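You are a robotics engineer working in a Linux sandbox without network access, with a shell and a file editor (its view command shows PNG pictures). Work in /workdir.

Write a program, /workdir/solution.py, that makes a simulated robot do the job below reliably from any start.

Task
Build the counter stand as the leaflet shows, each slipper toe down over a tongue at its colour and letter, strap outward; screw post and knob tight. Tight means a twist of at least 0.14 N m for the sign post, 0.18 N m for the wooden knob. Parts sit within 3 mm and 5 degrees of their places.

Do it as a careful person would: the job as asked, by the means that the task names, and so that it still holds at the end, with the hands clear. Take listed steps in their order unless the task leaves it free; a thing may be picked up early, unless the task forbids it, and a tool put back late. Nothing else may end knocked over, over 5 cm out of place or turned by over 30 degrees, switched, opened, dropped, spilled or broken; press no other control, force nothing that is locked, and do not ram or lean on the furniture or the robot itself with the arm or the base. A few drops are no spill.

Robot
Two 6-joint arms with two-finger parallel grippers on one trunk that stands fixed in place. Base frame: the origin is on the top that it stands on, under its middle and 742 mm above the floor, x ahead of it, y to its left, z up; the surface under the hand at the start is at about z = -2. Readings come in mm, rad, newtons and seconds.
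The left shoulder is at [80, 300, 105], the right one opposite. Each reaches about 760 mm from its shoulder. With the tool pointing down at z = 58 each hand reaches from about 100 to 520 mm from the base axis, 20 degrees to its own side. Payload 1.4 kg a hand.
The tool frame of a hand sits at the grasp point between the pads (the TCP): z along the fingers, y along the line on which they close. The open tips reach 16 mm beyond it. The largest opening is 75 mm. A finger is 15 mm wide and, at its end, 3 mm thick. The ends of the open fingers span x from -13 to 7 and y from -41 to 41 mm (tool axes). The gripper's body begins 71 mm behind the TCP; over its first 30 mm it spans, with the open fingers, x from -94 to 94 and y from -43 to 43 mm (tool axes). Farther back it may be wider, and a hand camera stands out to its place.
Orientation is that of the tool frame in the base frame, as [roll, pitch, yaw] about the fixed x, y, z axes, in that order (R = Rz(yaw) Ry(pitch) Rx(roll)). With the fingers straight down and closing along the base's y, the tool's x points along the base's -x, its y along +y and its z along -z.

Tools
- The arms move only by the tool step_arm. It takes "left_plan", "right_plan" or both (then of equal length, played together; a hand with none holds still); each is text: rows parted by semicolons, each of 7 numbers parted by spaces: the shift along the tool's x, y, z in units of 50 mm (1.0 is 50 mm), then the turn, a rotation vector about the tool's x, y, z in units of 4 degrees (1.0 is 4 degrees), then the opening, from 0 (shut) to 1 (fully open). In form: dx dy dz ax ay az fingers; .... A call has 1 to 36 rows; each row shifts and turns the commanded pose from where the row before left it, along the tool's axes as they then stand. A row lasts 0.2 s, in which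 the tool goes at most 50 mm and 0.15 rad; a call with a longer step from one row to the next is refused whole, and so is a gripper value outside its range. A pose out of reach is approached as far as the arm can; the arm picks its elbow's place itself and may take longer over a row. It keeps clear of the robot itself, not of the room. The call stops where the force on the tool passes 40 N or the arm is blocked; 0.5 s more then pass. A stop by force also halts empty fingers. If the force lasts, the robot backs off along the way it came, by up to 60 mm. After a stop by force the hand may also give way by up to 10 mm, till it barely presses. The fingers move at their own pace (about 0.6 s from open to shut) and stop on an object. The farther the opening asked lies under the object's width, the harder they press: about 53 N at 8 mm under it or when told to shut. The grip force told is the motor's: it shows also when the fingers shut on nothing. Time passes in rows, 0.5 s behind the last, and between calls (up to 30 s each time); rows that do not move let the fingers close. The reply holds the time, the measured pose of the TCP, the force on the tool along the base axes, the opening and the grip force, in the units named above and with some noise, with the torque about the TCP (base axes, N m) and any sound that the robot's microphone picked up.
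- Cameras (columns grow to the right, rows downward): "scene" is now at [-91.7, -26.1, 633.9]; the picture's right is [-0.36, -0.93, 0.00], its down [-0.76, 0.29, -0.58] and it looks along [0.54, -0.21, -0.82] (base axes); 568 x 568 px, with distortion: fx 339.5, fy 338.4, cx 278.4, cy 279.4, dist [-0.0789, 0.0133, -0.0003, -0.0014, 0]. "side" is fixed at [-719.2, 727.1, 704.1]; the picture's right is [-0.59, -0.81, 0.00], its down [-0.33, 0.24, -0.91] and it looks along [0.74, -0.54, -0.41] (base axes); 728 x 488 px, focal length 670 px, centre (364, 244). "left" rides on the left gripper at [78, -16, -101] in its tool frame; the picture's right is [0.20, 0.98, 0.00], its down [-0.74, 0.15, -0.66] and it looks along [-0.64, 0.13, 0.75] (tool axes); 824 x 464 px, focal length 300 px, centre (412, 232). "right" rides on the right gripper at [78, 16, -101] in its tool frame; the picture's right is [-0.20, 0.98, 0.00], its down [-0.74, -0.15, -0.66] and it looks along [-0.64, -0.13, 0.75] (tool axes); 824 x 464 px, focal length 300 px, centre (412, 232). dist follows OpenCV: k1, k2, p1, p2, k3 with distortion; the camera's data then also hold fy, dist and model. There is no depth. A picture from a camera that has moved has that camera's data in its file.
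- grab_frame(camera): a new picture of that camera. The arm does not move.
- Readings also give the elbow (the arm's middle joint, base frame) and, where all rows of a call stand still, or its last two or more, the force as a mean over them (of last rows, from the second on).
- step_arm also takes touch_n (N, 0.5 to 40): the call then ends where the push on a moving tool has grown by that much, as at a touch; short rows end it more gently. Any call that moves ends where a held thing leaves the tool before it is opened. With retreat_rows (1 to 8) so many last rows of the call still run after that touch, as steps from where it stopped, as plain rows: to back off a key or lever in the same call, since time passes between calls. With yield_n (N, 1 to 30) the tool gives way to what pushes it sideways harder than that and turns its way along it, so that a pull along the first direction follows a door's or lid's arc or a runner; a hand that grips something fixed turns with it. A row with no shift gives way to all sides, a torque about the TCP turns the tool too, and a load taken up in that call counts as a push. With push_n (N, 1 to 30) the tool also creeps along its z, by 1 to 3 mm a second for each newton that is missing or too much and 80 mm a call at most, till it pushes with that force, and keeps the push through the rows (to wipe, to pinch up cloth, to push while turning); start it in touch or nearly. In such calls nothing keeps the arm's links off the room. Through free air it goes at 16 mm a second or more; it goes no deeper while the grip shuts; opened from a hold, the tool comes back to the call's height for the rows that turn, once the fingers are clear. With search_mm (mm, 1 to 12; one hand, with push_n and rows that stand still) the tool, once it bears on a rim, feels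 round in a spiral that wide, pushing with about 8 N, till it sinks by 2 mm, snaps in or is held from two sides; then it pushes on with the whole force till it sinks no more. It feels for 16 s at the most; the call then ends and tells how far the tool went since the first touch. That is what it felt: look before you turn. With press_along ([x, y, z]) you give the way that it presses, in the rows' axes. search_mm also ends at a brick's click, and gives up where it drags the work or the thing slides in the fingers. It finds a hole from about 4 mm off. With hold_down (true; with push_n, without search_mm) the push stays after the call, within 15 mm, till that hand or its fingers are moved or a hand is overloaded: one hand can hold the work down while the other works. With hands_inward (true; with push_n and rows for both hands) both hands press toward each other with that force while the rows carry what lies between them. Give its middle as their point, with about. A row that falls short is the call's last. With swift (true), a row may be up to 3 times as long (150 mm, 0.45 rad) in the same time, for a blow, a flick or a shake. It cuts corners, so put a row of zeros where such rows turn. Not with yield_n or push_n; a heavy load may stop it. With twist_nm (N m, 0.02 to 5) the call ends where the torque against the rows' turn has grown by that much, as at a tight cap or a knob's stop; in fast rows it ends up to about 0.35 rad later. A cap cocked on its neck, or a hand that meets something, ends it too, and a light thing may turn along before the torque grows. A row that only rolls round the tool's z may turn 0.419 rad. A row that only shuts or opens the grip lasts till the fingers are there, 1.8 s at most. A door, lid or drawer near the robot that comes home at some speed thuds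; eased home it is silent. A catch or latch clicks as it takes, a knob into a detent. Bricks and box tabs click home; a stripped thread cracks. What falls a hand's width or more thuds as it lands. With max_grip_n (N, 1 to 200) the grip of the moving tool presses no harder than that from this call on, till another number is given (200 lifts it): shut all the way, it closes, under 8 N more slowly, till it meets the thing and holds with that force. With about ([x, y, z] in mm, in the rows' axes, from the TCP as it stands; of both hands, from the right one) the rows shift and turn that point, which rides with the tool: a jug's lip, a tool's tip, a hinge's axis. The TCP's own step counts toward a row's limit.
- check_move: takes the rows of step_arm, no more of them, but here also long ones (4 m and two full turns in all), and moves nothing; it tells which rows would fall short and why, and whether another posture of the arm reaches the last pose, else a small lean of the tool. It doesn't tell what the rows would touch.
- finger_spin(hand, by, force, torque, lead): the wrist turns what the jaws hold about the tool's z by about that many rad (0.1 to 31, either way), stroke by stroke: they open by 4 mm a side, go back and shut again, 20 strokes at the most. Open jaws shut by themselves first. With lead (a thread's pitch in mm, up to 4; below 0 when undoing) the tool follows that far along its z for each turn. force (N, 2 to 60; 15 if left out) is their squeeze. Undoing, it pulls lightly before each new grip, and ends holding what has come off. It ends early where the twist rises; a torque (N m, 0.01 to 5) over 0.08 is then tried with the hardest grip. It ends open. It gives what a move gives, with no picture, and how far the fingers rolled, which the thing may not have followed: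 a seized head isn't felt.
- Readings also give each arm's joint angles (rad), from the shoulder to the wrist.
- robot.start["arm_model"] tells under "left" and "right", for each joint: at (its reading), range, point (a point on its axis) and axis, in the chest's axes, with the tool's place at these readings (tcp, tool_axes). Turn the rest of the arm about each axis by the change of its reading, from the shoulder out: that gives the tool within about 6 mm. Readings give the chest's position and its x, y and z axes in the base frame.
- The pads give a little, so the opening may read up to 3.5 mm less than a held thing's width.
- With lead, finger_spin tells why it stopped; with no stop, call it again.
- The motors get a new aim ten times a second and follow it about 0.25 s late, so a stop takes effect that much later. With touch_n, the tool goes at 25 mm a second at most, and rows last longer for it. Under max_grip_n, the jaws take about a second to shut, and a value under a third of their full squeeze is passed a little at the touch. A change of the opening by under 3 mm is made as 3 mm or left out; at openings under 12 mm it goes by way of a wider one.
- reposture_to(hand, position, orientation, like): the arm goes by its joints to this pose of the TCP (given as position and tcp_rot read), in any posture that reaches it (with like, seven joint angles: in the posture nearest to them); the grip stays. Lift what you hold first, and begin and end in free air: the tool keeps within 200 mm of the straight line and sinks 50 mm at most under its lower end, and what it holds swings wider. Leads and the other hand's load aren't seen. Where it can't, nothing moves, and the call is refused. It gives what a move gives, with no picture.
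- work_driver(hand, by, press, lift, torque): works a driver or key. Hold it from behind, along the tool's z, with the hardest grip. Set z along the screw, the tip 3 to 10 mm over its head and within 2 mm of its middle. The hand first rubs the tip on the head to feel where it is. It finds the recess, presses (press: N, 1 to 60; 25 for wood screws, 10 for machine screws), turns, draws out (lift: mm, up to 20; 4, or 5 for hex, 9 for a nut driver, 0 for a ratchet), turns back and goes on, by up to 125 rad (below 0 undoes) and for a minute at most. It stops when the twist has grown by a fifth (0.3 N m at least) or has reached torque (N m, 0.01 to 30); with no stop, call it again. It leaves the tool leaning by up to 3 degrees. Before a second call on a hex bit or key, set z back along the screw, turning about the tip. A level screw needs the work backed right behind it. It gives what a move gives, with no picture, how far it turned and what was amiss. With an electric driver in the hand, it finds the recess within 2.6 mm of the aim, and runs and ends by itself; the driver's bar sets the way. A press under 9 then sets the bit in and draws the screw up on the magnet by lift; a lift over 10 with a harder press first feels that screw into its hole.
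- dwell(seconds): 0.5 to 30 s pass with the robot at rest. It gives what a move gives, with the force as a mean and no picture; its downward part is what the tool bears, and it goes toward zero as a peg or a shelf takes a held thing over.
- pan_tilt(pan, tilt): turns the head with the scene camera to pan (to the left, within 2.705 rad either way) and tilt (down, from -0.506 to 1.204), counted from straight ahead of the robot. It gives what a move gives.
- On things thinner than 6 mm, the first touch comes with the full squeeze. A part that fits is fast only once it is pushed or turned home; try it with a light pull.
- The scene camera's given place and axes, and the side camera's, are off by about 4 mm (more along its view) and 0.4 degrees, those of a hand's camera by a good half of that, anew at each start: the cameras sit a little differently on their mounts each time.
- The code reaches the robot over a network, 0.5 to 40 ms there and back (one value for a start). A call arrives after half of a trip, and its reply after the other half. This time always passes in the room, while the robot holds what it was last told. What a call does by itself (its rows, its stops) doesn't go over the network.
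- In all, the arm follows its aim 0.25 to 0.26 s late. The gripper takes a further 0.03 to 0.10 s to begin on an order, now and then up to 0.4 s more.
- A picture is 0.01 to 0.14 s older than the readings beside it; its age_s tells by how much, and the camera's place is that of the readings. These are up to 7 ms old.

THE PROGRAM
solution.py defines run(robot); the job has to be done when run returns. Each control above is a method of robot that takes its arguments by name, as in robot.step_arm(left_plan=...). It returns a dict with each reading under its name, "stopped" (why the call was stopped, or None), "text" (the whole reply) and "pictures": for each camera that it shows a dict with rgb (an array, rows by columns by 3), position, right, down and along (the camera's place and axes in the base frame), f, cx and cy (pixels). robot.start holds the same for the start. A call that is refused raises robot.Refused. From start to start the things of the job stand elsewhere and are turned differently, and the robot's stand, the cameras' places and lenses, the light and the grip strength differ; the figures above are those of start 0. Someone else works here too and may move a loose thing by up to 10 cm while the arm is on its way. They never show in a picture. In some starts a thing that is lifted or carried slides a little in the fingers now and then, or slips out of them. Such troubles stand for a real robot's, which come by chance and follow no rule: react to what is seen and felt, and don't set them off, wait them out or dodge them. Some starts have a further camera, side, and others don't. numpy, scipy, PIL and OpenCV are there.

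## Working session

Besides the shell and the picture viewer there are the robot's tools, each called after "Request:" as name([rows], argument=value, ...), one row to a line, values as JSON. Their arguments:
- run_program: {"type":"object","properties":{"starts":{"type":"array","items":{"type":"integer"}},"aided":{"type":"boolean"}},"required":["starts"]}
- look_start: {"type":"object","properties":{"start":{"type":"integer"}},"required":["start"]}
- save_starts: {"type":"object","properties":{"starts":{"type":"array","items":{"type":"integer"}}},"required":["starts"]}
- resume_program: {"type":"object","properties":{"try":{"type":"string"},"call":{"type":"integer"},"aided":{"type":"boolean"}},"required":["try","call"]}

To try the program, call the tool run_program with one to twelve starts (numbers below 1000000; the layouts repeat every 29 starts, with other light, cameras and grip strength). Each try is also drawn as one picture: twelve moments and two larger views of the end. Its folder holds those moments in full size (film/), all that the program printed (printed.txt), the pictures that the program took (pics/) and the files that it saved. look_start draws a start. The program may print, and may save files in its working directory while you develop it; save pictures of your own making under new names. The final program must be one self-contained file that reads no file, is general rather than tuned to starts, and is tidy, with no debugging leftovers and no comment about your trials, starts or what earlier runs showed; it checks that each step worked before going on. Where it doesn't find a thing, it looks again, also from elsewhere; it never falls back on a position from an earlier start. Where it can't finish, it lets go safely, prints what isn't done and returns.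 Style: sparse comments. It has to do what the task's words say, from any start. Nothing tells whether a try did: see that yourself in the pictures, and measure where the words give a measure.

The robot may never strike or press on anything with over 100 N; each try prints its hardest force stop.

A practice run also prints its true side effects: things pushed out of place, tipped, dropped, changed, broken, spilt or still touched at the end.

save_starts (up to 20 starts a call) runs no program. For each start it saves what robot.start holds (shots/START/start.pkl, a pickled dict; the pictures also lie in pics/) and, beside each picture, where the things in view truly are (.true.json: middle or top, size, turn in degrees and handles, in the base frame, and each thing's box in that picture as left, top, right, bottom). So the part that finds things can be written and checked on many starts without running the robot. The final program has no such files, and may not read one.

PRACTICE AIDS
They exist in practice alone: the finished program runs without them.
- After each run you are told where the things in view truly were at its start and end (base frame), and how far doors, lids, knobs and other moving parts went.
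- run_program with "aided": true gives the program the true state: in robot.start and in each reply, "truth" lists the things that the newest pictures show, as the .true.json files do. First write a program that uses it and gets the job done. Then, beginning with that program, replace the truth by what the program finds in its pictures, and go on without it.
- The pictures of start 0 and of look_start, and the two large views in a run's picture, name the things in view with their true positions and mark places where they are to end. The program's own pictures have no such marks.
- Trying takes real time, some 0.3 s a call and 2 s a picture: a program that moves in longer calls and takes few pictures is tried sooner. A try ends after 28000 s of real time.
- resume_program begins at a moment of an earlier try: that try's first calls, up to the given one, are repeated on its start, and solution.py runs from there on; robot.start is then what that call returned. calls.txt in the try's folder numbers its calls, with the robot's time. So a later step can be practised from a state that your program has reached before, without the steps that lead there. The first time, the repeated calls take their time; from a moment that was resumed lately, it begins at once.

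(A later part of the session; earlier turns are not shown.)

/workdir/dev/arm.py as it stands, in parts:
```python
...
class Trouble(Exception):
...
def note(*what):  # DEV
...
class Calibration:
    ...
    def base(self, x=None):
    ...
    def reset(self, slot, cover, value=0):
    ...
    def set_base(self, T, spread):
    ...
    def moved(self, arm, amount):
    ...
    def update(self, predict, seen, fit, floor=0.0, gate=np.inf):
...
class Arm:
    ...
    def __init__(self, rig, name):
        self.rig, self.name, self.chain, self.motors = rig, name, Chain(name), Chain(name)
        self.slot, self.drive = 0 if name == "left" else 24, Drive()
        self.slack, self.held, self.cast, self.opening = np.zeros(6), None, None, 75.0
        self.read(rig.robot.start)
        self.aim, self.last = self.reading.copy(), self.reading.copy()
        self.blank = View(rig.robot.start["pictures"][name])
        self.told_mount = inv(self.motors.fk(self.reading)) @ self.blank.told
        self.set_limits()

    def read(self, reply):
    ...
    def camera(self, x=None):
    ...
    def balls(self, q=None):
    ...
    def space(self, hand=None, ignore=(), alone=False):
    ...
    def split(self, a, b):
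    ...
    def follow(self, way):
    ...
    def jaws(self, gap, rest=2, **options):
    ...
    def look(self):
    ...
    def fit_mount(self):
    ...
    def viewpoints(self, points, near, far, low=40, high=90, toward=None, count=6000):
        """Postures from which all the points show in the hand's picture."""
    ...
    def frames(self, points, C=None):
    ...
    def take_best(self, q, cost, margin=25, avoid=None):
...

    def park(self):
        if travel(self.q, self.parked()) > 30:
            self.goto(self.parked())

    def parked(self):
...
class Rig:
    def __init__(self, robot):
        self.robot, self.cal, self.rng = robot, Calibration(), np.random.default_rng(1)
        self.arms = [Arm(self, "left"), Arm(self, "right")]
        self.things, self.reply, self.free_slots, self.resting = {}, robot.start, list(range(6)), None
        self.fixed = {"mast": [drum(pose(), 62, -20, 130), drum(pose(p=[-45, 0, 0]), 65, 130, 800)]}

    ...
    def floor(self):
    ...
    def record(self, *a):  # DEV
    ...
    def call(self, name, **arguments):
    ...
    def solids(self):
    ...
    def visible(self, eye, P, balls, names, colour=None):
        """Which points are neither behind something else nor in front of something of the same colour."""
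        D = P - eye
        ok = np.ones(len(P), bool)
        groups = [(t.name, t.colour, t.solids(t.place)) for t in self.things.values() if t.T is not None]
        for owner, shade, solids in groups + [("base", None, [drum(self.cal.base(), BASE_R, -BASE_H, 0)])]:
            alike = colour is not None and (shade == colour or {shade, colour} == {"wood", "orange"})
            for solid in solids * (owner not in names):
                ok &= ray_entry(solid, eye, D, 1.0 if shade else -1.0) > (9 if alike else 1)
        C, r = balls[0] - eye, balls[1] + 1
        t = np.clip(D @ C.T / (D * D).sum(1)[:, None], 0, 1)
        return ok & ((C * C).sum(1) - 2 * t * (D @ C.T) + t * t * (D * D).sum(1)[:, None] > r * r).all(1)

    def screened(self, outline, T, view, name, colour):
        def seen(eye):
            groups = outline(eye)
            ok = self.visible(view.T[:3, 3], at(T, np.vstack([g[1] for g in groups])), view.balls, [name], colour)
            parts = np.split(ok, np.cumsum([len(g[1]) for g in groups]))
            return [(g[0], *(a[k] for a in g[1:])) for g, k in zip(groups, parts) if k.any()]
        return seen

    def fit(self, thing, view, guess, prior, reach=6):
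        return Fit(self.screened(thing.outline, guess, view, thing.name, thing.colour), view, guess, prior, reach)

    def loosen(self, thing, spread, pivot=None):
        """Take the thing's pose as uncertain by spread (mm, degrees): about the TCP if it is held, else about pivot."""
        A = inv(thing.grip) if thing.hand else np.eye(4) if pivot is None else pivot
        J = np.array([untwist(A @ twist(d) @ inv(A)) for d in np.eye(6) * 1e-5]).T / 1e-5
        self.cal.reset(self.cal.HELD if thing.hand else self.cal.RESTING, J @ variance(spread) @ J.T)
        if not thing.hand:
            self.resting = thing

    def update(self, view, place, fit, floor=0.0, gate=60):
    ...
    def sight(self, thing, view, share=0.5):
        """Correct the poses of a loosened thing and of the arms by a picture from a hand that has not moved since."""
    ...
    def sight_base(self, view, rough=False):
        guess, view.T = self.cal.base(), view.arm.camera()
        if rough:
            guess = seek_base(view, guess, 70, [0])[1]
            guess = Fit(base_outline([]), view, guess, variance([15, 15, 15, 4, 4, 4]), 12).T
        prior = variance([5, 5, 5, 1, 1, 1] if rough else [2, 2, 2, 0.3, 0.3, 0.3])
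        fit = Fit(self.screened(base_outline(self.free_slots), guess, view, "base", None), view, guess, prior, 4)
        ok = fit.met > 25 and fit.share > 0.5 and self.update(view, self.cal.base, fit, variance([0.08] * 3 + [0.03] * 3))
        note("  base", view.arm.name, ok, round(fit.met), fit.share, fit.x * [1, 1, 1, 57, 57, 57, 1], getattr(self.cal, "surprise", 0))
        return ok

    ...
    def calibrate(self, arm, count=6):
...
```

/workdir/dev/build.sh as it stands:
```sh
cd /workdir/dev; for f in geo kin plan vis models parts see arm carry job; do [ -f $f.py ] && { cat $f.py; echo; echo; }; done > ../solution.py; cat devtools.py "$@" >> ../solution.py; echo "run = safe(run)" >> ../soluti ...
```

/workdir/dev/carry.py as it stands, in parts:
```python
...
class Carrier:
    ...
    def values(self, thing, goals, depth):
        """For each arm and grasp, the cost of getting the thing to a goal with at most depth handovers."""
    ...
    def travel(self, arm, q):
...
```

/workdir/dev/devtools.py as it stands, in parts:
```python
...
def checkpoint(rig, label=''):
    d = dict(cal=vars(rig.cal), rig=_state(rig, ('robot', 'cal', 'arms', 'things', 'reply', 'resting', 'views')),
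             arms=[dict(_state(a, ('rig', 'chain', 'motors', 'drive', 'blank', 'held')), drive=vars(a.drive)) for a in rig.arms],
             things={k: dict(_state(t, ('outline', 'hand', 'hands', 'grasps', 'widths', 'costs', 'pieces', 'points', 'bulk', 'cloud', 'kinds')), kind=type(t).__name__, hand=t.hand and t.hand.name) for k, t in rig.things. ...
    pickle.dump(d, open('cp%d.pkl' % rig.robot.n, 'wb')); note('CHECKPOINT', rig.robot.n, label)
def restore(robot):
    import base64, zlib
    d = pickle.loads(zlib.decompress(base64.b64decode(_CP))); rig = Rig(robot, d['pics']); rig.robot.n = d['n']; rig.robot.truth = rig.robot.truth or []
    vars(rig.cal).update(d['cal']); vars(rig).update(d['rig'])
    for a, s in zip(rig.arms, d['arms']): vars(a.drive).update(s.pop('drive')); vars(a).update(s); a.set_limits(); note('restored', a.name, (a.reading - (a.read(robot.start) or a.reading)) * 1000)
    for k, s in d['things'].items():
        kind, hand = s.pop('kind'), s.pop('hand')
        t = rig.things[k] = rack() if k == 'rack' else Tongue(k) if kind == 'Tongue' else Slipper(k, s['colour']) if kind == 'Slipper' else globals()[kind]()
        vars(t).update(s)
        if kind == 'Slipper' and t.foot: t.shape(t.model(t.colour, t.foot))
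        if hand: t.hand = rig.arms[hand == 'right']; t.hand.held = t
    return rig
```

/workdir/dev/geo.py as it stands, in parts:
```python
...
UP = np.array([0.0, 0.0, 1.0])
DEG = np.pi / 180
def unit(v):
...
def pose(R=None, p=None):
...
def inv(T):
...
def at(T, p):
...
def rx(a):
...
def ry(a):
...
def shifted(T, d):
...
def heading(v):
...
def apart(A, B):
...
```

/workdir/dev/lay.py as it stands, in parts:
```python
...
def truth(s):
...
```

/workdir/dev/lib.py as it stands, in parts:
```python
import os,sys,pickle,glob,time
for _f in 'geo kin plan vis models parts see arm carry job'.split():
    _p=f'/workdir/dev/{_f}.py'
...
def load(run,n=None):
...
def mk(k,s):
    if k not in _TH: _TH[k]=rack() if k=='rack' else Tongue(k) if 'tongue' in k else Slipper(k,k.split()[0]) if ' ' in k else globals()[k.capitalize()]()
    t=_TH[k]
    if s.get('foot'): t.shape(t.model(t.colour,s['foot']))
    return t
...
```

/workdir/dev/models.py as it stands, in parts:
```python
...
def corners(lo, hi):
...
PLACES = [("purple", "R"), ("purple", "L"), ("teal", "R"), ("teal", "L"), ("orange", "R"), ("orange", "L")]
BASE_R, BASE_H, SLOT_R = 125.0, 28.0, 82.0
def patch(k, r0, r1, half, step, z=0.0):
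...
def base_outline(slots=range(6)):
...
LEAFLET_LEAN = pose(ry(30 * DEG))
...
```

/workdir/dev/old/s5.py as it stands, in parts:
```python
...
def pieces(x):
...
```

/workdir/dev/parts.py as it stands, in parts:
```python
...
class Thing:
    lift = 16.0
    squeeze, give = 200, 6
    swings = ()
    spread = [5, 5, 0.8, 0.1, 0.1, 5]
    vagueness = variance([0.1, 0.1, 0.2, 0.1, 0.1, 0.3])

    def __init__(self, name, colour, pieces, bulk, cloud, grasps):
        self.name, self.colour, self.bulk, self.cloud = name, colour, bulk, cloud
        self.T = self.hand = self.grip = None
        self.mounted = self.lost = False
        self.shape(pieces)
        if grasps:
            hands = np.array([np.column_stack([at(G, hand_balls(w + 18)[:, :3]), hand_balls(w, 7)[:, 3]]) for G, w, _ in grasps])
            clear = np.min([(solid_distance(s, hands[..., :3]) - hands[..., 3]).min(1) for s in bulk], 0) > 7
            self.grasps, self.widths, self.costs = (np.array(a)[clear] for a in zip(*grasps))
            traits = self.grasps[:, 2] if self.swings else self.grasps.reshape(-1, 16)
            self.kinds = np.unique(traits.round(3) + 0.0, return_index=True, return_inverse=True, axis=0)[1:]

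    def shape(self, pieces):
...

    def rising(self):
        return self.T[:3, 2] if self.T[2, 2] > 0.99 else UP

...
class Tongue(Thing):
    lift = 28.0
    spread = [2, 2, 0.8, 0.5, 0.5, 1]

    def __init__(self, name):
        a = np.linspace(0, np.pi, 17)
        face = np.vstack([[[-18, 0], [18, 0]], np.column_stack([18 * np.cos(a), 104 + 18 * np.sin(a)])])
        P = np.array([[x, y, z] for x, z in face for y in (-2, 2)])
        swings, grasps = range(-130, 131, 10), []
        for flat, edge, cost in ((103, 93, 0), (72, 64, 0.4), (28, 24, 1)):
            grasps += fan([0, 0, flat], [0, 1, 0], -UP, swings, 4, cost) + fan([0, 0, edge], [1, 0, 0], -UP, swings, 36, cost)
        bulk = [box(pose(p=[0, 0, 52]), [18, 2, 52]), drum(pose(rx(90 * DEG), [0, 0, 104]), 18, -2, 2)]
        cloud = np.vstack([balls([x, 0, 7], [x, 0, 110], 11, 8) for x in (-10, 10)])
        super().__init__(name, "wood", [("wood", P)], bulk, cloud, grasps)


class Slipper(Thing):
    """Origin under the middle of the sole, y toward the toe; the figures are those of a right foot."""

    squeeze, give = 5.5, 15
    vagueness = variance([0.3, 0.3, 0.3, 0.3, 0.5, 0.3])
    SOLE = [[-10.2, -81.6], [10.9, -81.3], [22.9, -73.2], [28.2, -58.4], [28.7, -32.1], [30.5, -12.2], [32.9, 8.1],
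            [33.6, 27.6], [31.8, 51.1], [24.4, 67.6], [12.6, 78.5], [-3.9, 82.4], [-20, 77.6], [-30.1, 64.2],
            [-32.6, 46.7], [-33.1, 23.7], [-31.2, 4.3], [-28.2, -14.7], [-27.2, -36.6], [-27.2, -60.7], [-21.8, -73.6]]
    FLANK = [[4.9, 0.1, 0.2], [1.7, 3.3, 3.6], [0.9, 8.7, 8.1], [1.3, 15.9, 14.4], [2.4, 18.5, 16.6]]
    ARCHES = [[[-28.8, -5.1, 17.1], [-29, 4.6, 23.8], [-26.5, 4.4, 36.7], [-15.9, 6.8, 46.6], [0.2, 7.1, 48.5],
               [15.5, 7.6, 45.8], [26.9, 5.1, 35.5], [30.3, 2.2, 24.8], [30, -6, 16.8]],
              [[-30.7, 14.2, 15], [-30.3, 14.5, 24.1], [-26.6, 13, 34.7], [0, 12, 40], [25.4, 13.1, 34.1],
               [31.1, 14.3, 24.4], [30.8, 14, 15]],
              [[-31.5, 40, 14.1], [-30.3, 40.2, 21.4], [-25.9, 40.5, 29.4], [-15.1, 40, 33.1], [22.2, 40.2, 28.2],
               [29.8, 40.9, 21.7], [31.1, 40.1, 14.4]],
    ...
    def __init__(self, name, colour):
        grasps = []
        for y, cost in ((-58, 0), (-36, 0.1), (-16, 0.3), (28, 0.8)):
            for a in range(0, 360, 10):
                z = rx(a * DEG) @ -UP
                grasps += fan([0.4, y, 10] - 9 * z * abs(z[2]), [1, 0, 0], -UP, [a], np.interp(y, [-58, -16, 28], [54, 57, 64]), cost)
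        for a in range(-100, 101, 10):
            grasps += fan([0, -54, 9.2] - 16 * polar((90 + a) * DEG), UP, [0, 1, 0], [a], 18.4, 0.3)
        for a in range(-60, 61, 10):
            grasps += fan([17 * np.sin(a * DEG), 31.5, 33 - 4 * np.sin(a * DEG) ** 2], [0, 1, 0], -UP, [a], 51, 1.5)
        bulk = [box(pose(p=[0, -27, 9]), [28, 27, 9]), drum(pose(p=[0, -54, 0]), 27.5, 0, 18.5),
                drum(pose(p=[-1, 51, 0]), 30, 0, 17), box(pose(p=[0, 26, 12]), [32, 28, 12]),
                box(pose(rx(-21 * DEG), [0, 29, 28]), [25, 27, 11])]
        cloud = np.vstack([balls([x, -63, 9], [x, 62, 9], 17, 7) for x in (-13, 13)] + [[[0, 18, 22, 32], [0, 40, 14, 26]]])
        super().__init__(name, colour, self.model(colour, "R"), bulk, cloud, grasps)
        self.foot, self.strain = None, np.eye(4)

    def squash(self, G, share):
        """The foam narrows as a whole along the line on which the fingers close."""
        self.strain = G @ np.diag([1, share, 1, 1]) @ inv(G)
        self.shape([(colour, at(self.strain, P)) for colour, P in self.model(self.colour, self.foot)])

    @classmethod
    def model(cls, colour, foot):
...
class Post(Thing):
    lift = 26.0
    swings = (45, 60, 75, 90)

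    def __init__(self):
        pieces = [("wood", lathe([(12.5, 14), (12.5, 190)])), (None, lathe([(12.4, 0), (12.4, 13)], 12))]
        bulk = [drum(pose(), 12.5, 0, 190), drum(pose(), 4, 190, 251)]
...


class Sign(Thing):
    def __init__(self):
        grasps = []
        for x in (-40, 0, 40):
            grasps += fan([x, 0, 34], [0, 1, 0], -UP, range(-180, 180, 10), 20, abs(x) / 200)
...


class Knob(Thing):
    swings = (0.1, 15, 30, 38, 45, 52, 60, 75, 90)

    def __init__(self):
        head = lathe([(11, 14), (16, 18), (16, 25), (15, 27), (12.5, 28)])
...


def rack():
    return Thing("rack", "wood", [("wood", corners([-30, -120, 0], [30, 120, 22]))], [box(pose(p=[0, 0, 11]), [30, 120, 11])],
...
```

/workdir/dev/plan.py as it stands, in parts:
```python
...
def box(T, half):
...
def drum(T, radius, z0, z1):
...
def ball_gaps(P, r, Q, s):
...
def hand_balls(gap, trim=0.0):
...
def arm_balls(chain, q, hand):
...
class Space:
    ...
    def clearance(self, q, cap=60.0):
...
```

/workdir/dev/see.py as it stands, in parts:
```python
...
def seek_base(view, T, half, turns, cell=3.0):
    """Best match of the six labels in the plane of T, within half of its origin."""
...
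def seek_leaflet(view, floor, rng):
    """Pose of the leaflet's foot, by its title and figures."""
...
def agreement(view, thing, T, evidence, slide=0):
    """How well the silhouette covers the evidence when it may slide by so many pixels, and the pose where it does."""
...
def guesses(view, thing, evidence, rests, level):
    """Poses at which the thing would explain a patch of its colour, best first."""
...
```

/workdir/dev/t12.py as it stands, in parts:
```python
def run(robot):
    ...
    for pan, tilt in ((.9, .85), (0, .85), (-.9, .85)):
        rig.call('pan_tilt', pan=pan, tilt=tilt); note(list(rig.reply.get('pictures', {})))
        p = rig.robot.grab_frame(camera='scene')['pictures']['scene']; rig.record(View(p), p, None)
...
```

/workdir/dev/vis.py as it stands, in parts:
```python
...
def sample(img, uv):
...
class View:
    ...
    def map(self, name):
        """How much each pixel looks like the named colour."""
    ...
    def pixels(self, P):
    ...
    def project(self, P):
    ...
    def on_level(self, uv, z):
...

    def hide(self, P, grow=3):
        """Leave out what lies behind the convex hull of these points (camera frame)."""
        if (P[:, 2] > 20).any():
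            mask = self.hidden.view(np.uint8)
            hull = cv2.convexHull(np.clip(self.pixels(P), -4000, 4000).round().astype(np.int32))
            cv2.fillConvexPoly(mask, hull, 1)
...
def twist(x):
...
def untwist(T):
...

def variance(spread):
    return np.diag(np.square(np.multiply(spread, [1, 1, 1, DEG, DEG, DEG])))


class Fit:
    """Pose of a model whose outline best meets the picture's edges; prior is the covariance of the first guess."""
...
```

View /workdir/v/a.jpg

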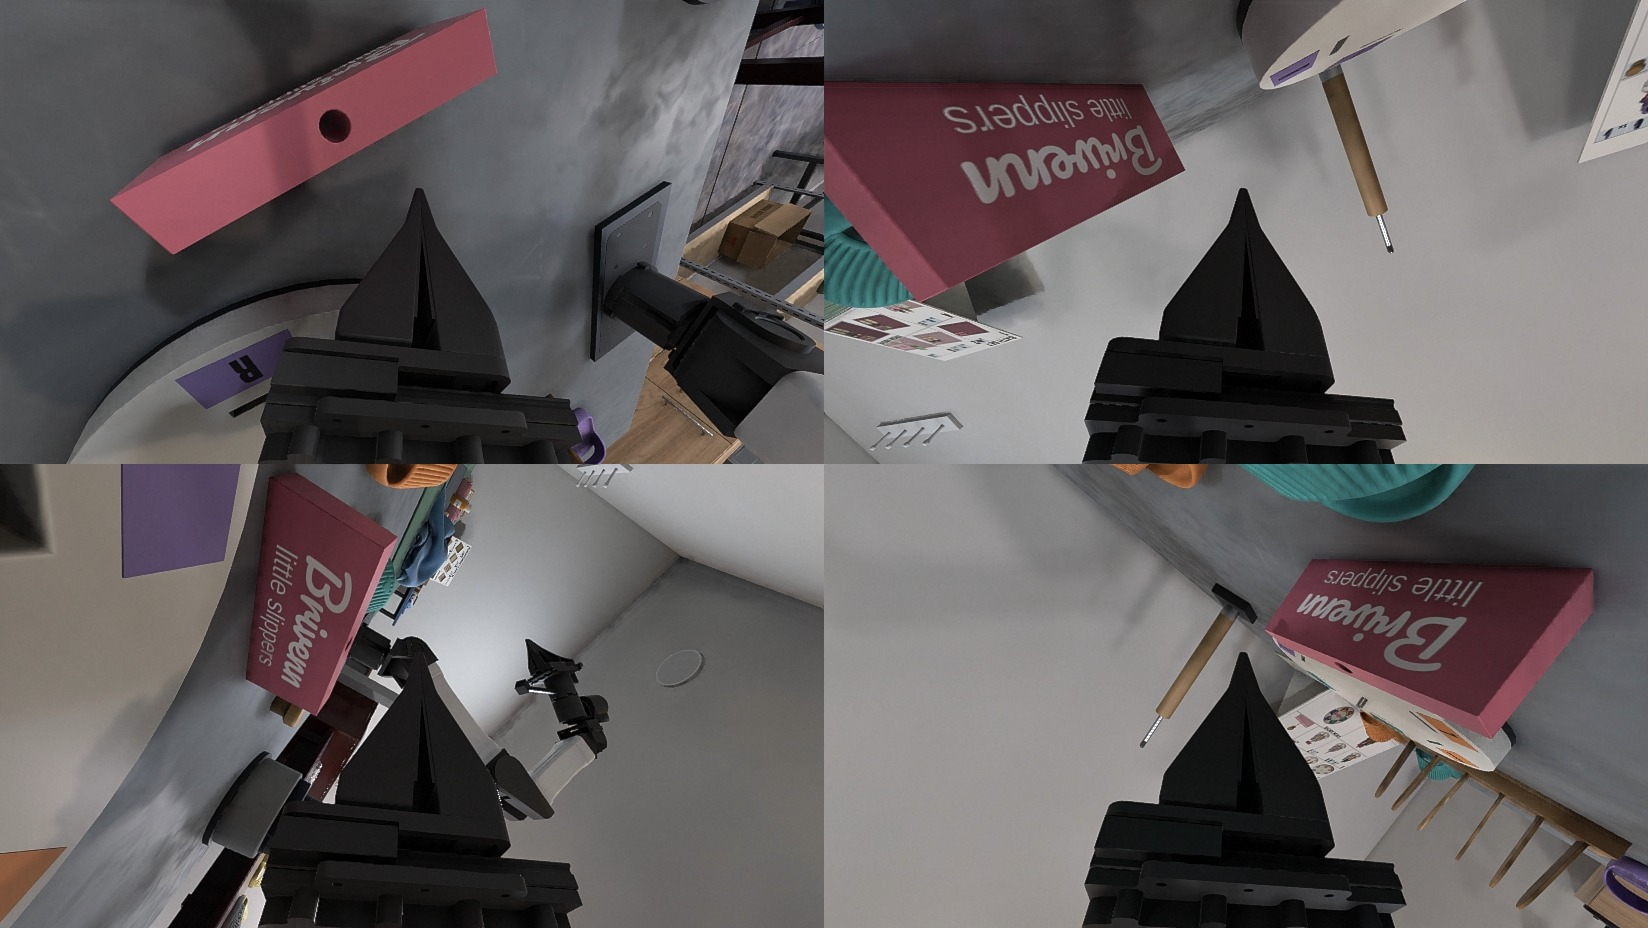

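```bash
cd /workdir/dev; python3 - <<'E'
import re
def sub(f,a,b,n=1):
    s=open(f).read(); assert s.count(a)>=1,(f,a); open(f,'w').write(s.replace(a,b) if n==0 else s.replace(a,b,n))
sub('vis.py','''def variance(spread):
    return np.diag(np.square(np.multiply(spread, [1, 1, 1, DEG, DEG, DEG])))
''','''def variance(spread, pivot=np.eye(4)):
    """Covariance of a pose that is unsure by spread (mm, degrees) along and about the axes of pivot."""
    J = np.array([untwist(pivot @ twist(d) @ inv(pivot)) for d in np.eye(6) * 1e-5]).T / 1e-5
    return J @ np.diag(np.square(np.multiply(spread, [1, 1, 1, DEG, DEG, DEG]))) @ J.T
''')
sub('arm.py','''    def loosen(self, thing, spread, pivot=None):
        """Take the thing's pose as uncertain by spread (mm, degrees): about the TCP if it is held, else about pivot."""
        A = inv(thing.grip) if thing.hand else np.eye(4) if pivot is None else pivot
        J = np.array([untwist(A @ twist(d) @ inv(A)) for d in np.eye(6) * 1e-5]).T / 1e-5
        self.cal.reset(self.cal.HELD if thing.hand else self.cal.RESTING, J @ variance(spread) @ J.T)
        if not thing.hand:
            self.resting = thing
''','''    def loosen(self, thing, spread, pivot=np.eye(4)):
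        """Take the thing's pose as unsure: about the TCP if it is held, else about pivot."""
        if thing.hand:
            self.cal.reset(self.cal.HELD, variance(spread, inv(thing.grip)))
        else:
            self.cal.reset(self.cal.RESTING, variance(spread, pivot))
            self.resting = thing
''')
sub('parts.py','''    swings = ()
''','''    swings = ()
    rests = [np.eye(4)]
''')
sub('parts.py','self.mounted = self.lost = False','self.mounted = self.lost = self.fallen = False')
sub('parts.py','''    def rising(self):''','''    def level_axes(self, T):
        return pose(T[:3, :3].T, self.middle)

    def rising(self):''')
sub('parts.py','''    spread = [2, 2, 0.8, 0.5, 0.5, 1]
''','''    spread = [2, 2, 0.8, 0.5, 0.5, 1]
    rests = [pose(rx(90 * DEG), 2 * UP)]
''')
sub('parts.py','''    squeeze, give = 5.5, 15
''','''    squeeze, give = 5.5, 15
    rests = [np.eye(4), pose(ry(np.pi) @ rx(-19 * DEG), 44 * UP), pose(ry(np.pi) @ rx(22 * DEG), 48 * UP),
             pose(ry(90 * DEG), 31 * UP), pose(ry(-90 * DEG), 31 * UP)]
''')
sub('parts.py','''    swings = (45, 60, 75, 90)
''','''    swings = (45, 60, 75, 90)
    rests = [pose(p=14 * UP), np.eye(4), pose(rx(90 * DEG), 12.5 * UP)]
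''')
sub('parts.py','''class Sign(Thing):
''','''class Sign(Thing):
    rests = [np.eye(4), pose(rx(90 * DEG), 10 * UP), pose(ry(90 * DEG), 60 * UP)]

''')
sub('parts.py','''52, 60, 75, 90)
''','''52, 60, 75, 90)
    rests = [np.eye(4), pose(rx(np.pi), 28 * UP), pose(rx(75 * DEG), 10.7 * UP), pose(rx(90 * DEG), 16 * UP)]
''')
s=open('parts.py').read(); s=s[:s.index('def rack():')]+'''class Rack(Thing):
    SEATS = [pose(p=[0, y, 5]) for y in range(-100, 101, 40)]

    def __init__(self, tongues):
        super().__init__("rack", "wood", [("wood", corners([-30, -120, 0], [30, 120, 22]))],
                         [box(pose(p=[0, 0, 11]), [30, 120, 11])], balls([0, -100, 11], [0, 100, 11], 30, 3), None)
        self.fill(dict(zip(tongues, self.SEATS)))

    def fill(self, seats):
        self.seats = seats
        self.shape(self.pieces[:1] + [("wood", at(T, tongue.points)) for tongue, T in seats.items()])
'''
open('parts.py','w').write(s)
for f in ('build.sh','lib.py'): sub(f,'see arm carry','see arm scout carry')
sub('lib.py',"rack() if k=='rack'","Rack([]) if k=='rack'")
E
cat > scout.py <<'E'
# Finding the things: roughly with the head's camera, then closely with a hand's.

class Scout:
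    def __init__(self, rig):
        self.rig = rig

    def scene(self, pan, tilt=0.85):
        rig = self.rig
        rig.call("pan_tilt", pan=float(pan), tilt=float(tilt))
        pic = rig.robot.grab_frame(camera="scene")["pictures"]["scene"]
        view = View(pic)
        view.arm, view.balls = None, tuple(map(np.concatenate, zip(*(arm.balls() for arm in rig.arms))))
        rig.record(view, pic, None)  # DEV
        return view

    def level(self, p):
        return self.rig.floor + BASE_H * (np.hypot(*at(inv(self.rig.cal.base()), p)[:2]) < BASE_R)

    def evidence(self, view, thing):
        """For each pixel, how much it speaks for or against the thing; other things and the robot tell nothing."""
        rig, known = self.rig, view.hidden.astype(np.uint8)
        others = [t for t in rig.things.values() if t.T is not None and not t.lost and t is not thing]
        hulls = [at(t.place, P) for t in others if t not in getattr(thing, "seats", ()) for _, P in t.pieces[:3]]
        hulls += [at(rig.cal.base(), patch(k, 94, 118, 24, 5)[0]) for k in range(6) if thing.colour in (PLACES[k][0], "wood")]
        hulls += [at(T, corners(-half, half)) for T, half, _ in rig.fixed.get("leaflet", [])[:1]]
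        for C in (at(inv(view.T), P) for P in hulls):
            view.hide(C, 2, known)
        C, radii = at(inv(view.T), view.balls[0]), view.balls[1]
        for uv, c, r in zip(view.pixels(C), C, radii):
            if c[2] > 60 and np.abs(uv).max() < 2000:
                cv2.circle(known, uv.astype(int).tolist(), int(view.f[0] * r / c[2]), 1, -1)
        spots = view.on_level(np.mgrid[0:view.w:8, 0:view.h:8].T, rig.floor + 20)
        near = np.min([np.linalg.norm(spots - arm.chain.foot, axis=1) for arm in rig.arms], 0) < 800 + 1.6 * thing.points[:, 2].max()
        near = cv2.resize(near.reshape(-(-view.h // 8), -1).astype(np.float32), (view.w, view.h))
        return np.where(known, 0, 2 * view.map(thing.colour) * near - 1).astype(np.float32)

    def seek(self, thing, view, around=None):
        """The best fit of the thing anywhere in the picture, or within around of its last place; None if it isn't there."""
        evidence, tried, fits = self.evidence(view, thing), [], []
        if around:
            uv = view.project(at(thing.T, thing.middle) + corners([-1] * 3, [1] * 3) * (around + np.ptp(thing.points, axis=0).max() / 2))
            (u0, v0), (u1, v1) = np.clip([uv.min(0), uv.max(0)], 0, 9999).astype(int)
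            window, evidence = evidence[v0:v1, u0:u1], np.minimum(evidence, 0)
            evidence[v0:v1, u0:u1] = window
        spread = [8, 8, 6, 10, 10, 8] if thing.fallen else [6, 6, 1, 0.1, 0.1, 8]
        for _, T in guesses(view, thing, evidence, thing.rests if thing.fallen else thing.rests[:1], self.level):
            if around and np.linalg.norm(at(T, thing.middle) - at(thing.T, thing.middle)) > around:
                continue
            if len(tried) < (12 if thing.fallen else 4) and all(far > 20 or turn > 0.6 for far, turn in (apart(T, S) for S in tried)):
                tried.append(T)
                fit = self.rig.fit(thing, view, T, variance(spread, thing.level_axes(T)), 8 if view.arm else 3)
                fit.value = agreement(view, thing, fit.T, evidence)[0] * fit.share
                fits.append(fit)
        note("  seek", thing.name, *("%.2f/%.2f" % (f.value, f.share) for f in fits))
        return max((fit for fit in fits if fit.share > 0.55 and fit.value > 0.18), key=lambda fit: fit.value, default=None)

    def put(self, thing, T):
        thing.T, thing.lost = T, False
        for tongue, seat in getattr(thing, "seats", {}).items():
            tongue.T, tongue.lost = T @ seat, False
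        if isinstance(thing, Post) and not thing.fallen:
            self.rig.fixed["block"] = [drum(T, 36, -14, 0)]

    def locate(self, thing, views, around=None):
        fits = [fit for fit in (self.seek(thing, view, around) for view in views) if fit]
        if fits:
            self.put(thing, max(fits, key=lambda fit: fit.value).T)
        return bool(fits)

    def find_stand(self, views):
        rig = self.rig
        turns = np.arange(0, 360, 6) * DEG
        peak, T, view = max(((*seek_base(view, pose(p=[400, 0, BASE_H - 3]), 400, turns, 4), view) for view in views), key=lambda f: f[0])
        fit = Fit(base_outline([]), view, T, variance([6, 6, 2, 0.3, 0.3, 4]), 3)
        note("stand", peak, fit.share)
        if fit.share < 0.5:
            raise Trouble("the base is not to be seen")
        rig.cal.set_base(fit.T, [8, 8, 4, 0.03])
        value, T = max((seek_leaflet(view, rig.floor, rig.rng) for view in views), key=lambda f: f[0])
        note("leaflet", value, T[:3, 3], heading(T[:3, 0]))
        if value > 0.25:
            rig.fixed["leaflet"] = [box(T @ LEAFLET_LEAN @ pose(p=[0, 0, 152]), [4, 214, 154]),
                                    box(T @ pose(p=[100, 0, 0]), [100, 214, 4])]
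E
python3 - <<'E'
def sub(f,a,b,n=1):
    s=open(f).read(); assert s.count(a)>=1,(f,a); open(f,'w').write(s.replace(a,b,n))
sub('vis.py','''    def hide(self, P, grow=3):''','''    def hide(self, P, grow=3, mask=None):''')
sub('vis.py','''            mask = self.hidden.view(np.uint8)
''','''            mask = self.hidden.view(np.uint8) if mask is None else mask
''')
sub('arm.py','''    def screened(self, outline, T, view, name, colour):''','''    def screened(self, outline, T, view, names, colour):''')
sub('arm.py','view.balls, [name], colour)','view.balls, names, colour)')
sub('arm.py','''        return Fit(self.screened(thing.outline, guess, view, thing.name, thing.colour), view, guess, prior, reach)''','''        names = [t.name for t in (thing, *getattr(thing, "seats", ()))]
        return Fit(self.screened(thing.outline, guess, view, names, thing.colour), view, guess, prior, reach)''')
sub('arm.py','guess, view, "base", None)','guess, view, ["base"], None)')
sub('arm.py','''for t in self.things.values() if t.T is not None]
        for owner''','''for t in self.things.values() if t.T is not None and not t.lost]
        for owner''')
E
cat > ed.py <<'E'
def sub(f,a,b,n=1):
    f='/workdir/dev/'+f; s=open(f).read(); assert s.count(a)>=1,(f,a); open(f,'w').write(s.replace(a,b,n))
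def cut(f,a,b,new):
    f='/workdir/dev/'+f; s=open(f).read(); i=s.index(a); j=s.index(b,i) if b else len(s); open(f,'w').write(s[:i]+new+s[j:])
E
cat > s3.py <<'E'
from lib import *
import lib
class R: pass
LOG=[]
lib.note=lambda *a: LOG.append(' '.join(map(str,a)))
def key(t): return {'rack':'tongue','sign':'stand sign'}.get(t.name,t.name.split()[0])
for s in map(int,sys.argv[1:]):
    r=R(); r.start=pickle.load(open(f'/workdir/shots/{s}/start.pkl','rb')); rig=Rig(r); sc=Scout(rig); t0=time.time()
    V=[load(f'018_start{s}',n) for n in (6,8,10)]
    for v in V:
        v.arm=None; v.balls=tuple(map(np.concatenate,zip(*(arm_balls(a.chain,v.d['arms'][a.name]['q'],hand_balls(75)) for a in rig.arms))))
    sc.find_stand(V); print(s,LOG[-2:],round(time.time()-t0,1))
    from lay import truth; tr=truth(s)
    if 'TH' not in globals():
        ts=[Tongue('tongue %d'%i) for i in range(6)]; TH=[Rack(ts)]+[Slipper(c+' '+f,c) for c,f in PLACES]+[Sign(),Post(),Knob()]
    for t in TH+ts: rig.things[t.name]=t; t.T=None
    out=[]
    for t in TH:
        if not sc.locate(t,V): out.append(t.name+' NONE'); continue
        c=[x for x in tr if key(t) in x['name']]; p=at(t.T,t.middle)
        if t.name=='rack': c=[dict(centre=np.mean([x['centre'] for x in c],0),yaw=c[0]['yaw'])]
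        x=min(c,key=lambda x:np.linalg.norm(p-x['centre'])); per=2*np.pi if ' ' in t.name else np.pi
        out.append('%s %d,%d'%(t.name,np.hypot(*(p-x['centre'])[:2]),0 if t.swings else ((heading(t.T[:3,0])-x['yaw']*DEG+per/2)%per-per/2)/DEG))
    print('  ','; '.join(out),round(time.time()-t0,1))
open('/tmp/log%s'%sys.argv[1],'w').write('\n'.join(LOG))
E
python3 s3.py 0 1 2 3 & python3 s3.py 5 7 8 9; wait
```

```text
5 ['stand 0.8582351207733154 0.9843594345297195', 'leaflet 0.3746872 [573.75 523.11  -2.77] -0.030885181860138666'] 1.9
   rack NONE; purple R 4,0; purple L NONE; teal R 2,0; teal L 7,0; orange R 3,0; orange L 6,-1; sign 3,0; post 4,0; knob 2,0 4.2
7 ['stand 0.8358838558197021 0.9552207632290256', 'leaflet 0.3248561 [517.77 192.73  -4.9 ] 0.01270110445291648'] 1.6
   rack 2,0; purple R 4,0; purple L 19,-1; teal R 9,-1; teal L 10,0; orange R 4,-3; orange L 17,-1; sign NONE; post 16,0; knob 11,0 3.8
8 ['stand 0.921687126159668 0.9860917719122427', 'leaflet 0.35288674 [515.4  501.29  -1.5 ] 0.03523947606661861'] 1.6
   rack NONE; purple R 14,0; purple L 9,-4; teal R 7,0; teal L NONE; orange R 12,0; orange L 15,-1; sign 8,0; post 21,0; knob 8,0 3.7
9 ['stand 0.9050233364105225 0.9684814814626325', 'leaflet 0.3647157 [592.07 530.8   -0.54] -0.10477300677697847'] 1.6
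   rack NONE; purple R 5,-1; purple L NONE; teal R 4,0; teal L 6,-3; orange R 5,0; orange L 7,-1; sign 5,0; post 2,0; knob 3,0 3.8
0 ['stand 0.8475224375724792 0.9243357145322831', 'leaflet 0.35041273 [498.98 207.16  -3.68] 0.08312864383770632'] 1.9
   rack 2,0; purple R 1,0; purple L 11,-1; teal R 0,0; teal L NONE; orange R 5,0; orange L 2,1; sign 2,1; post 6,0; knob 1,0 4.2
1 ['stand 0.852341890335083 0.9818648216222641', 'leaflet 0.36095658 [453.16 594.98  -2.55] 0.06671320146979129'] 1.7
   rack NONE; purple R 9,0; purple L 11,-3; teal R 7,0; teal L NONE; orange R 8,0; orange L 8,-1; sign 7,0; post 9,0; knob 8,0 3.7
2 ['stand 0.8346792459487915 0.9760894893713946', 'leaflet 0.3510392 [518.73 246.64  -5.49] 0.1362933494511539'] 1.7
   rack 3,0; purple R 3,0; purple L 9,0; teal R 5,-2; teal L NONE; orange R 9,0; orange L 5,-2; sign 4,0; post 8,0; knob NONE 3.9
3 ['stand 0.8566492795944214 0.9768356202780943', 'leaflet 0.34259713 [487.37 213.09  -6.28] 0.00405167297134768'] 1.7
   rack 2,0; purple R 6,-1; purple L 6,0; teal R 4,-1; teal L 6,0; orange R 3,-1; orange L 8,0; sign NONE; post 5,0; knob 5,0 3.9
```

```bash
cd /workdir/dev; python3 - <<'E'
from ed import *
cut('scout.py','    def put(self','    def find_stand','''    def put(self, thing, T):
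        thing.T, thing.lost = T, False
        for tongue, seat in thing.seats.items():
            tongue.T, tongue.lost = T @ seat, False
        if isinstance(thing, Post) and not thing.fallen:
            self.rig.fixed["block"] = [drum(T, 36, -14, 0)]

    def locate(self, thing, views, around=None):
        fits = [(fit, view) for view in views for fit in [self.seek(thing, view, around)] if fit]
        if fits:
            fit, view = max(fits, key=lambda f: f[0].value)
            self.put(thing, fit.T)
            thing.rough = not view.arm or fit.value < 0.4 or np.linalg.norm(at(fit.T, thing.middle) - view.T[:3, 3]) > 430
            if not thing.rough:
                self.study(thing, view)
        return bool(fits)

    def study(self, thing, view):
        """What only shows from close by: a slipper's foot, the lean of each tongue, the top of a fallen sign."""
        rig = self.rig
        if isinstance(thing, Slipper) and not thing.fallen:
            fits = {}
            for foot in "RL":
                thing.wear(foot)
                fits[foot] = rig.fit(thing, view, thing.T, variance([3, 3, 1.5, 0.3, 0.3, 3]))
            thing.rightness += fits["R"].share - fits["L"].share
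            thing.wear("R" if thing.rightness > 0 else "L")
            thing.T = rig.fit(thing, view, thing.T, variance([3, 3, 0.5, 0.1, 0.1, 3])).T
            note("foot", thing.name, fits["R"].share, fits["L"].share)
        for tongue, seat in thing.seats.items():
            upright = thing.T @ pose(p=[0, 40 * np.floor(seat[1, 3] / 40) + 20, 5])
            fits = [rig.fit(tongue, view, upright @ pose(rx(lean * DEG), [0, 0.15 * lean, 0]), variance([0.5, 1.2, 0.3, 0.7, 0.2, 0.3]), 4)
                    for lean in (-3, 0, 3)]
            tongue.T = max(fits, key=lambda fit: fit.met).T
            note("lean", tongue.name, *(fit.share for fit in fits), untwist(inv(upright) @ tongue.T) * [1, 1, 1, 57, 57, 57])
        if thing.seats:
            thing.fill({tongue: inv(thing.T) @ tongue.T for tongue in thing.seats})
        if isinstance(thing, Sign) and thing.fallen:
            eye = at(inv(thing.T), view.T[:3, 3])
            P = np.mgrid[-38:39:2, 0:1, 28:40:2].reshape(3, -1).T + [0, 10 * np.sign(eye[1]), 0]
            poses = [thing.T, thing.T @ pose(ry(np.pi), 50 * UP)]
            pink = [sample(view.hsv[..., 1], view.project(at(T, P))[None]).mean() for T in poses]
            thing.T, thing.rough = poses[np.argmin(pink)], abs(unit(eye)[1]) < 0.35 or np.ptp(pink) < 0.02
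            note("sign text", *pink)

    def views_of(self, thing, count=4, near=210, facing=None):
        """Pictures of the thing from a free hand, each from another side."""
        rig, used = self.rig, []
        points, middle = at(thing.T, corners(thing.points.min(0), thing.points.max(0))), at(thing.T, thing.middle)
        inner, names = at(thing.T, thing.points[::len(thing.points) // 24 + 1]), [t.name for t in (thing, *thing.seats)]
        for _ in range(count):
            options = []
            for arm in (arm for arm in rig.arms if not arm.held):
                q, C = (a[:400] for a in arm.viewpoints(points, near, 400, 22, 75, count=20000))
                clear = arm.space(alone=not arm.other.held).clearance(q, 32) > 31 if len(q) else []
                q, eyes = q[clear], C[clear, :3, 3]
                far = np.linalg.norm(middle - eyes, axis=1)
                rays = (middle - eyes) / far[:, None]
                cost = far / 150 + np.abs(rays[:, 2] + 0.75) * 2 + travel(q, arm.q) / 1500
                cost += [4 * (1 - rig.visible(eye, inner, arm.other.balls(), names, thing.colour).mean()) for eye in eyes]
                cost += sum(3 * np.maximum(rays @ ray, 0) ** 4 for ray in used) + (0 if facing is None else 4 * np.abs(rays @ facing))
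                options.append((cost.min(initial=99), arm, q, cost))
            for _, arm, q, cost in sorted(options, key=lambda o: o[0]):
                if len(q):
                    self.give_way(arm, q[cost.argmin()], 45)
                if arm.take_best(q, cost, 30):
                    view = arm.look()
                    rig.sight_base(view)
                    view.T = arm.camera()
                    used.append(unit(middle - view.T[:3, 3]))
                    yield view
                    break

    def give_way(self, arm, postures, gap):
        if not arm.other.held and ball_gaps(*arm.balls(postures), *arm.other.balls()).min() < gap:
            arm.other.park()

    def loose(self):
        rack = self.rig.things["rack"]
        return [t for t in self.rig.things.values() if not (t.mounted or t.hand or t in rack.seats)]

    def inspect(self, thing, around=130):
        for view in self.views_of(thing, 3, facing=thing.T[:3, 1] if thing.seats else None):
            for other in self.loose():
                if other.rough and other is not thing and not other.seats and not other.lost and view.arm.frames(at(other.T, other.points)):
                    self.locate(other, [view], 40)
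            if self.locate(thing, [view], around) and not thing.rough:
                if thing.fallen:
                    self.measure(thing, [4, 4, 4, 6, 6, 6], [view])
                return True
        thing.rough = thing.lost
        return False

    def measure(self, thing, spread, views=(), count=1):
        """Settle the pose of a thing at rest by pictures from several sides."""
        self.rig.loosen(thing, spread, pose(p=thing.middle))
        seen = sum(self.rig.sight(thing, view).ok for view in views)
        for view in self.views_of(thing, count + 2, 170):
            seen += self.rig.sight(thing, view).ok
            if seen >= count + len(views):
                break
        return seen > 0

    def overview(self):
        """Pictures of the whole table, with the free arms swung out of the way."""
        arms = [arm for arm in self.rig.arms if not arm.held]
        for arm in arms:
            arm.park()
            arm.follow([arm.q, np.array([-2.4 * arm.chain.side, 0.45, 0.75, 1.45, 0, 0])])
        views = [self.scene(pan) for pan in (0.8, 0, -0.8)]
        for arm in arms:
            arm.follow([arm.q, arm.parked()])
        return views

    def glance(self, thing):
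        """See with the head's camera whether something has been moved."""
        view = self.scene(np.clip(heading(thing.T[:3, 3] + self.rig.cal.base()[:3, 3]), -0.8, 0.8))
        for other in self.loose():
            fit = not other.lost and not other.fallen and self.seek(other, view, 140)
            if fit and fit.value > 0.3 and np.linalg.norm(at(fit.T, other.middle) - at(other.T, other.middle)) > 30:
                note("MOVED", other.name, fit.T[:3, 3] - other.T[:3, 3])
                self.put(other, fit.T)
                other.rough = True

    def find(self, thing):
        """Look where it was last known, then over the whole table with the head, then all over it with the hands."""
        thing.lost = True
        if thing.T is not None and self.inspect(thing, 250):
            return
        if self.locate(thing, self.overview()) and self.inspect(thing):
            return
        for y in (-560, -330, -100, 100, 330, 560):
            for x in (150, 450):
                thing.T, thing.lost = pose(p=[x, y, self.rig.floor]) @ thing.rests[-1], True
                if self.locate(thing, list(self.views_of(thing, 1, 360))) and self.inspect(thing):
                    return
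        thing.T, thing.lost = None, True
        raise Trouble("the %s is nowhere to be seen" % thing.name)

    def survey(self):
        rig = self.rig
        views = self.overview()
        self.find_stand(views)
        for thing in self.loose():
            thing.lost = not self.locate(thing, views)
        ends = np.vstack([at(T, corners(-half, half)) for group in rig.solids().values() for T, half, _ in group])
        rig.fixed["bounds"] = [box(pose(p=[ends[:, 0].max() + 150, 0, 400]), [100, 1200, 600])]
        rig.fixed["bounds"] += [box(pose(p=[400, s * max((s * ends[:, 1]).max() + 330, 820), 400]), [800, 100, 600]) for s in (1, -1)]
        for arm in rig.arms[::-1]:
            arm.other.park()
            for gap in (75, 0):
                arm.jaws(gap)
                arm.fit_mount()
            before = inv(rig.cal.base())
            rig.calibrate(arm, 5)
            for thing in self.loose():
                if not thing.lost:
                    self.put(thing, shifted(thing.T, (rig.cal.base() @ before)[2, 3] * UP))
        for thing in self.loose():
            if thing.lost or thing.rough and not self.inspect(thing, 60):
                self.find(thing)

''')
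sub('scout.py','getattr(thing, "seats", ())','thing.seats')
sub('arm.py','getattr(thing, "seats", ())','thing.seats')
sub('parts.py','''    rests = [np.eye(4)]
''','''    rests = [np.eye(4)]
    seats = {}
''')
sub('parts.py','self.mounted = self.lost = self.fallen = False','self.mounted = self.lost = self.fallen = self.rough = False')
sub('parts.py','''        self.foot, self.strain = None, np.eye(4)
''','''        self.foot, self.rightness, self.strain = "R", 0.0, np.eye(4)

    def wear(self, foot):
        self.foot = foot
        self.shape([(colour, at(self.strain, P)) for colour, P in self.model(self.colour, foot)])
''')
sub('parts.py','''        self.shape([(colour, at(self.strain, P)) for colour, P in self.model(self.colour, self.foot)])
''','''        self.wear(self.foot)
''')
sub('arm.py','''        self.things, self.reply, self.free_slots, self.resting = {}, robot.start, list(range(6)), None
''','''        self.reply, self.free_slots, self.resting = robot.start, list(range(6)), None
        self.cal.set_base(pose(p=[2000, 0, BASE_H]), [1] * 4)
        tongues = [Tongue("tongue %d" % (k + 1)) for k in range(6)]
        slippers = [Slipper("%s slipper %d" % (colour, k % 2 + 1), colour) for k, (colour, _) in enumerate(PLACES)]
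        self.things = {t.name: t for t in [Rack(tongues), *tongues, *slippers, Sign(), Post(), Knob()]}
''')
sub('arm.py','''    def park(self):''','''    def fold(self):
        lifted, folded = self.q, self.parked()
        lifted[1], folded[0] = -0.1, lifted[0]
        self.follow([self.q, lifted, folded, self.parked()])

    def park(self):''')
sub('devtools.py','''        t = rig.things[k] = rack() if k == 'rack' else Tongue(k) if kind == 'Tongue' else Slipper(k, s['colour']) if kind == 'Slipper' else globals()[kind]()
        vars(t).update(s)
        if kind == 'Slipper' and t.foot: t.shape(t.model(t.colour, t.foot))
''','''        t = rig.things[k]; seats = s.pop('seats')
        vars(t).update(s)
        if kind == 'Slipper': t.wear(t.foot)
        if kind == 'Rack': t.fill({rig.things[n]: T for n, T in seats.items()})
''')
sub('devtools.py',"kind=type(t).__name__,","kind=type(t).__name__, seats={o.name: T for o, T in t.seats.items()},")
E
cat > tlib.py <<'E'
def truth_all(rig):
    T = {}
    for pan in (-.8, .8, 0):
        rig.call('pan_tilt', pan=pan, tilt=.85); rig.robot.grab_frame(camera='scene')
        for t in rig.robot.truth or []: T[t['name'], tuple(t['centre'])] = t
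    return list(T.values())
E
cat > t13.py <<'E'
def run(robot):
    rig = Rig(robot); sc = Scout(rig); t0 = time.process_time()
    for a in rig.arms: a.fold()
    sc.survey(); checkpoint(rig); note('cpu', time.process_time() - t0)
    for t in sc.loose(): note('FOUND', t.name, getattr(t, 'foot', ''), at(t.T, t.middle), heading(t.T[:3, 0]) / DEG)
    note('BASE', rig.cal.x[48:52], rig.cal.x[:6] * 1000, rig.cal.x[24:30] * 1000)
E
sh build.sh t13.py
```

```text
(no output)
```

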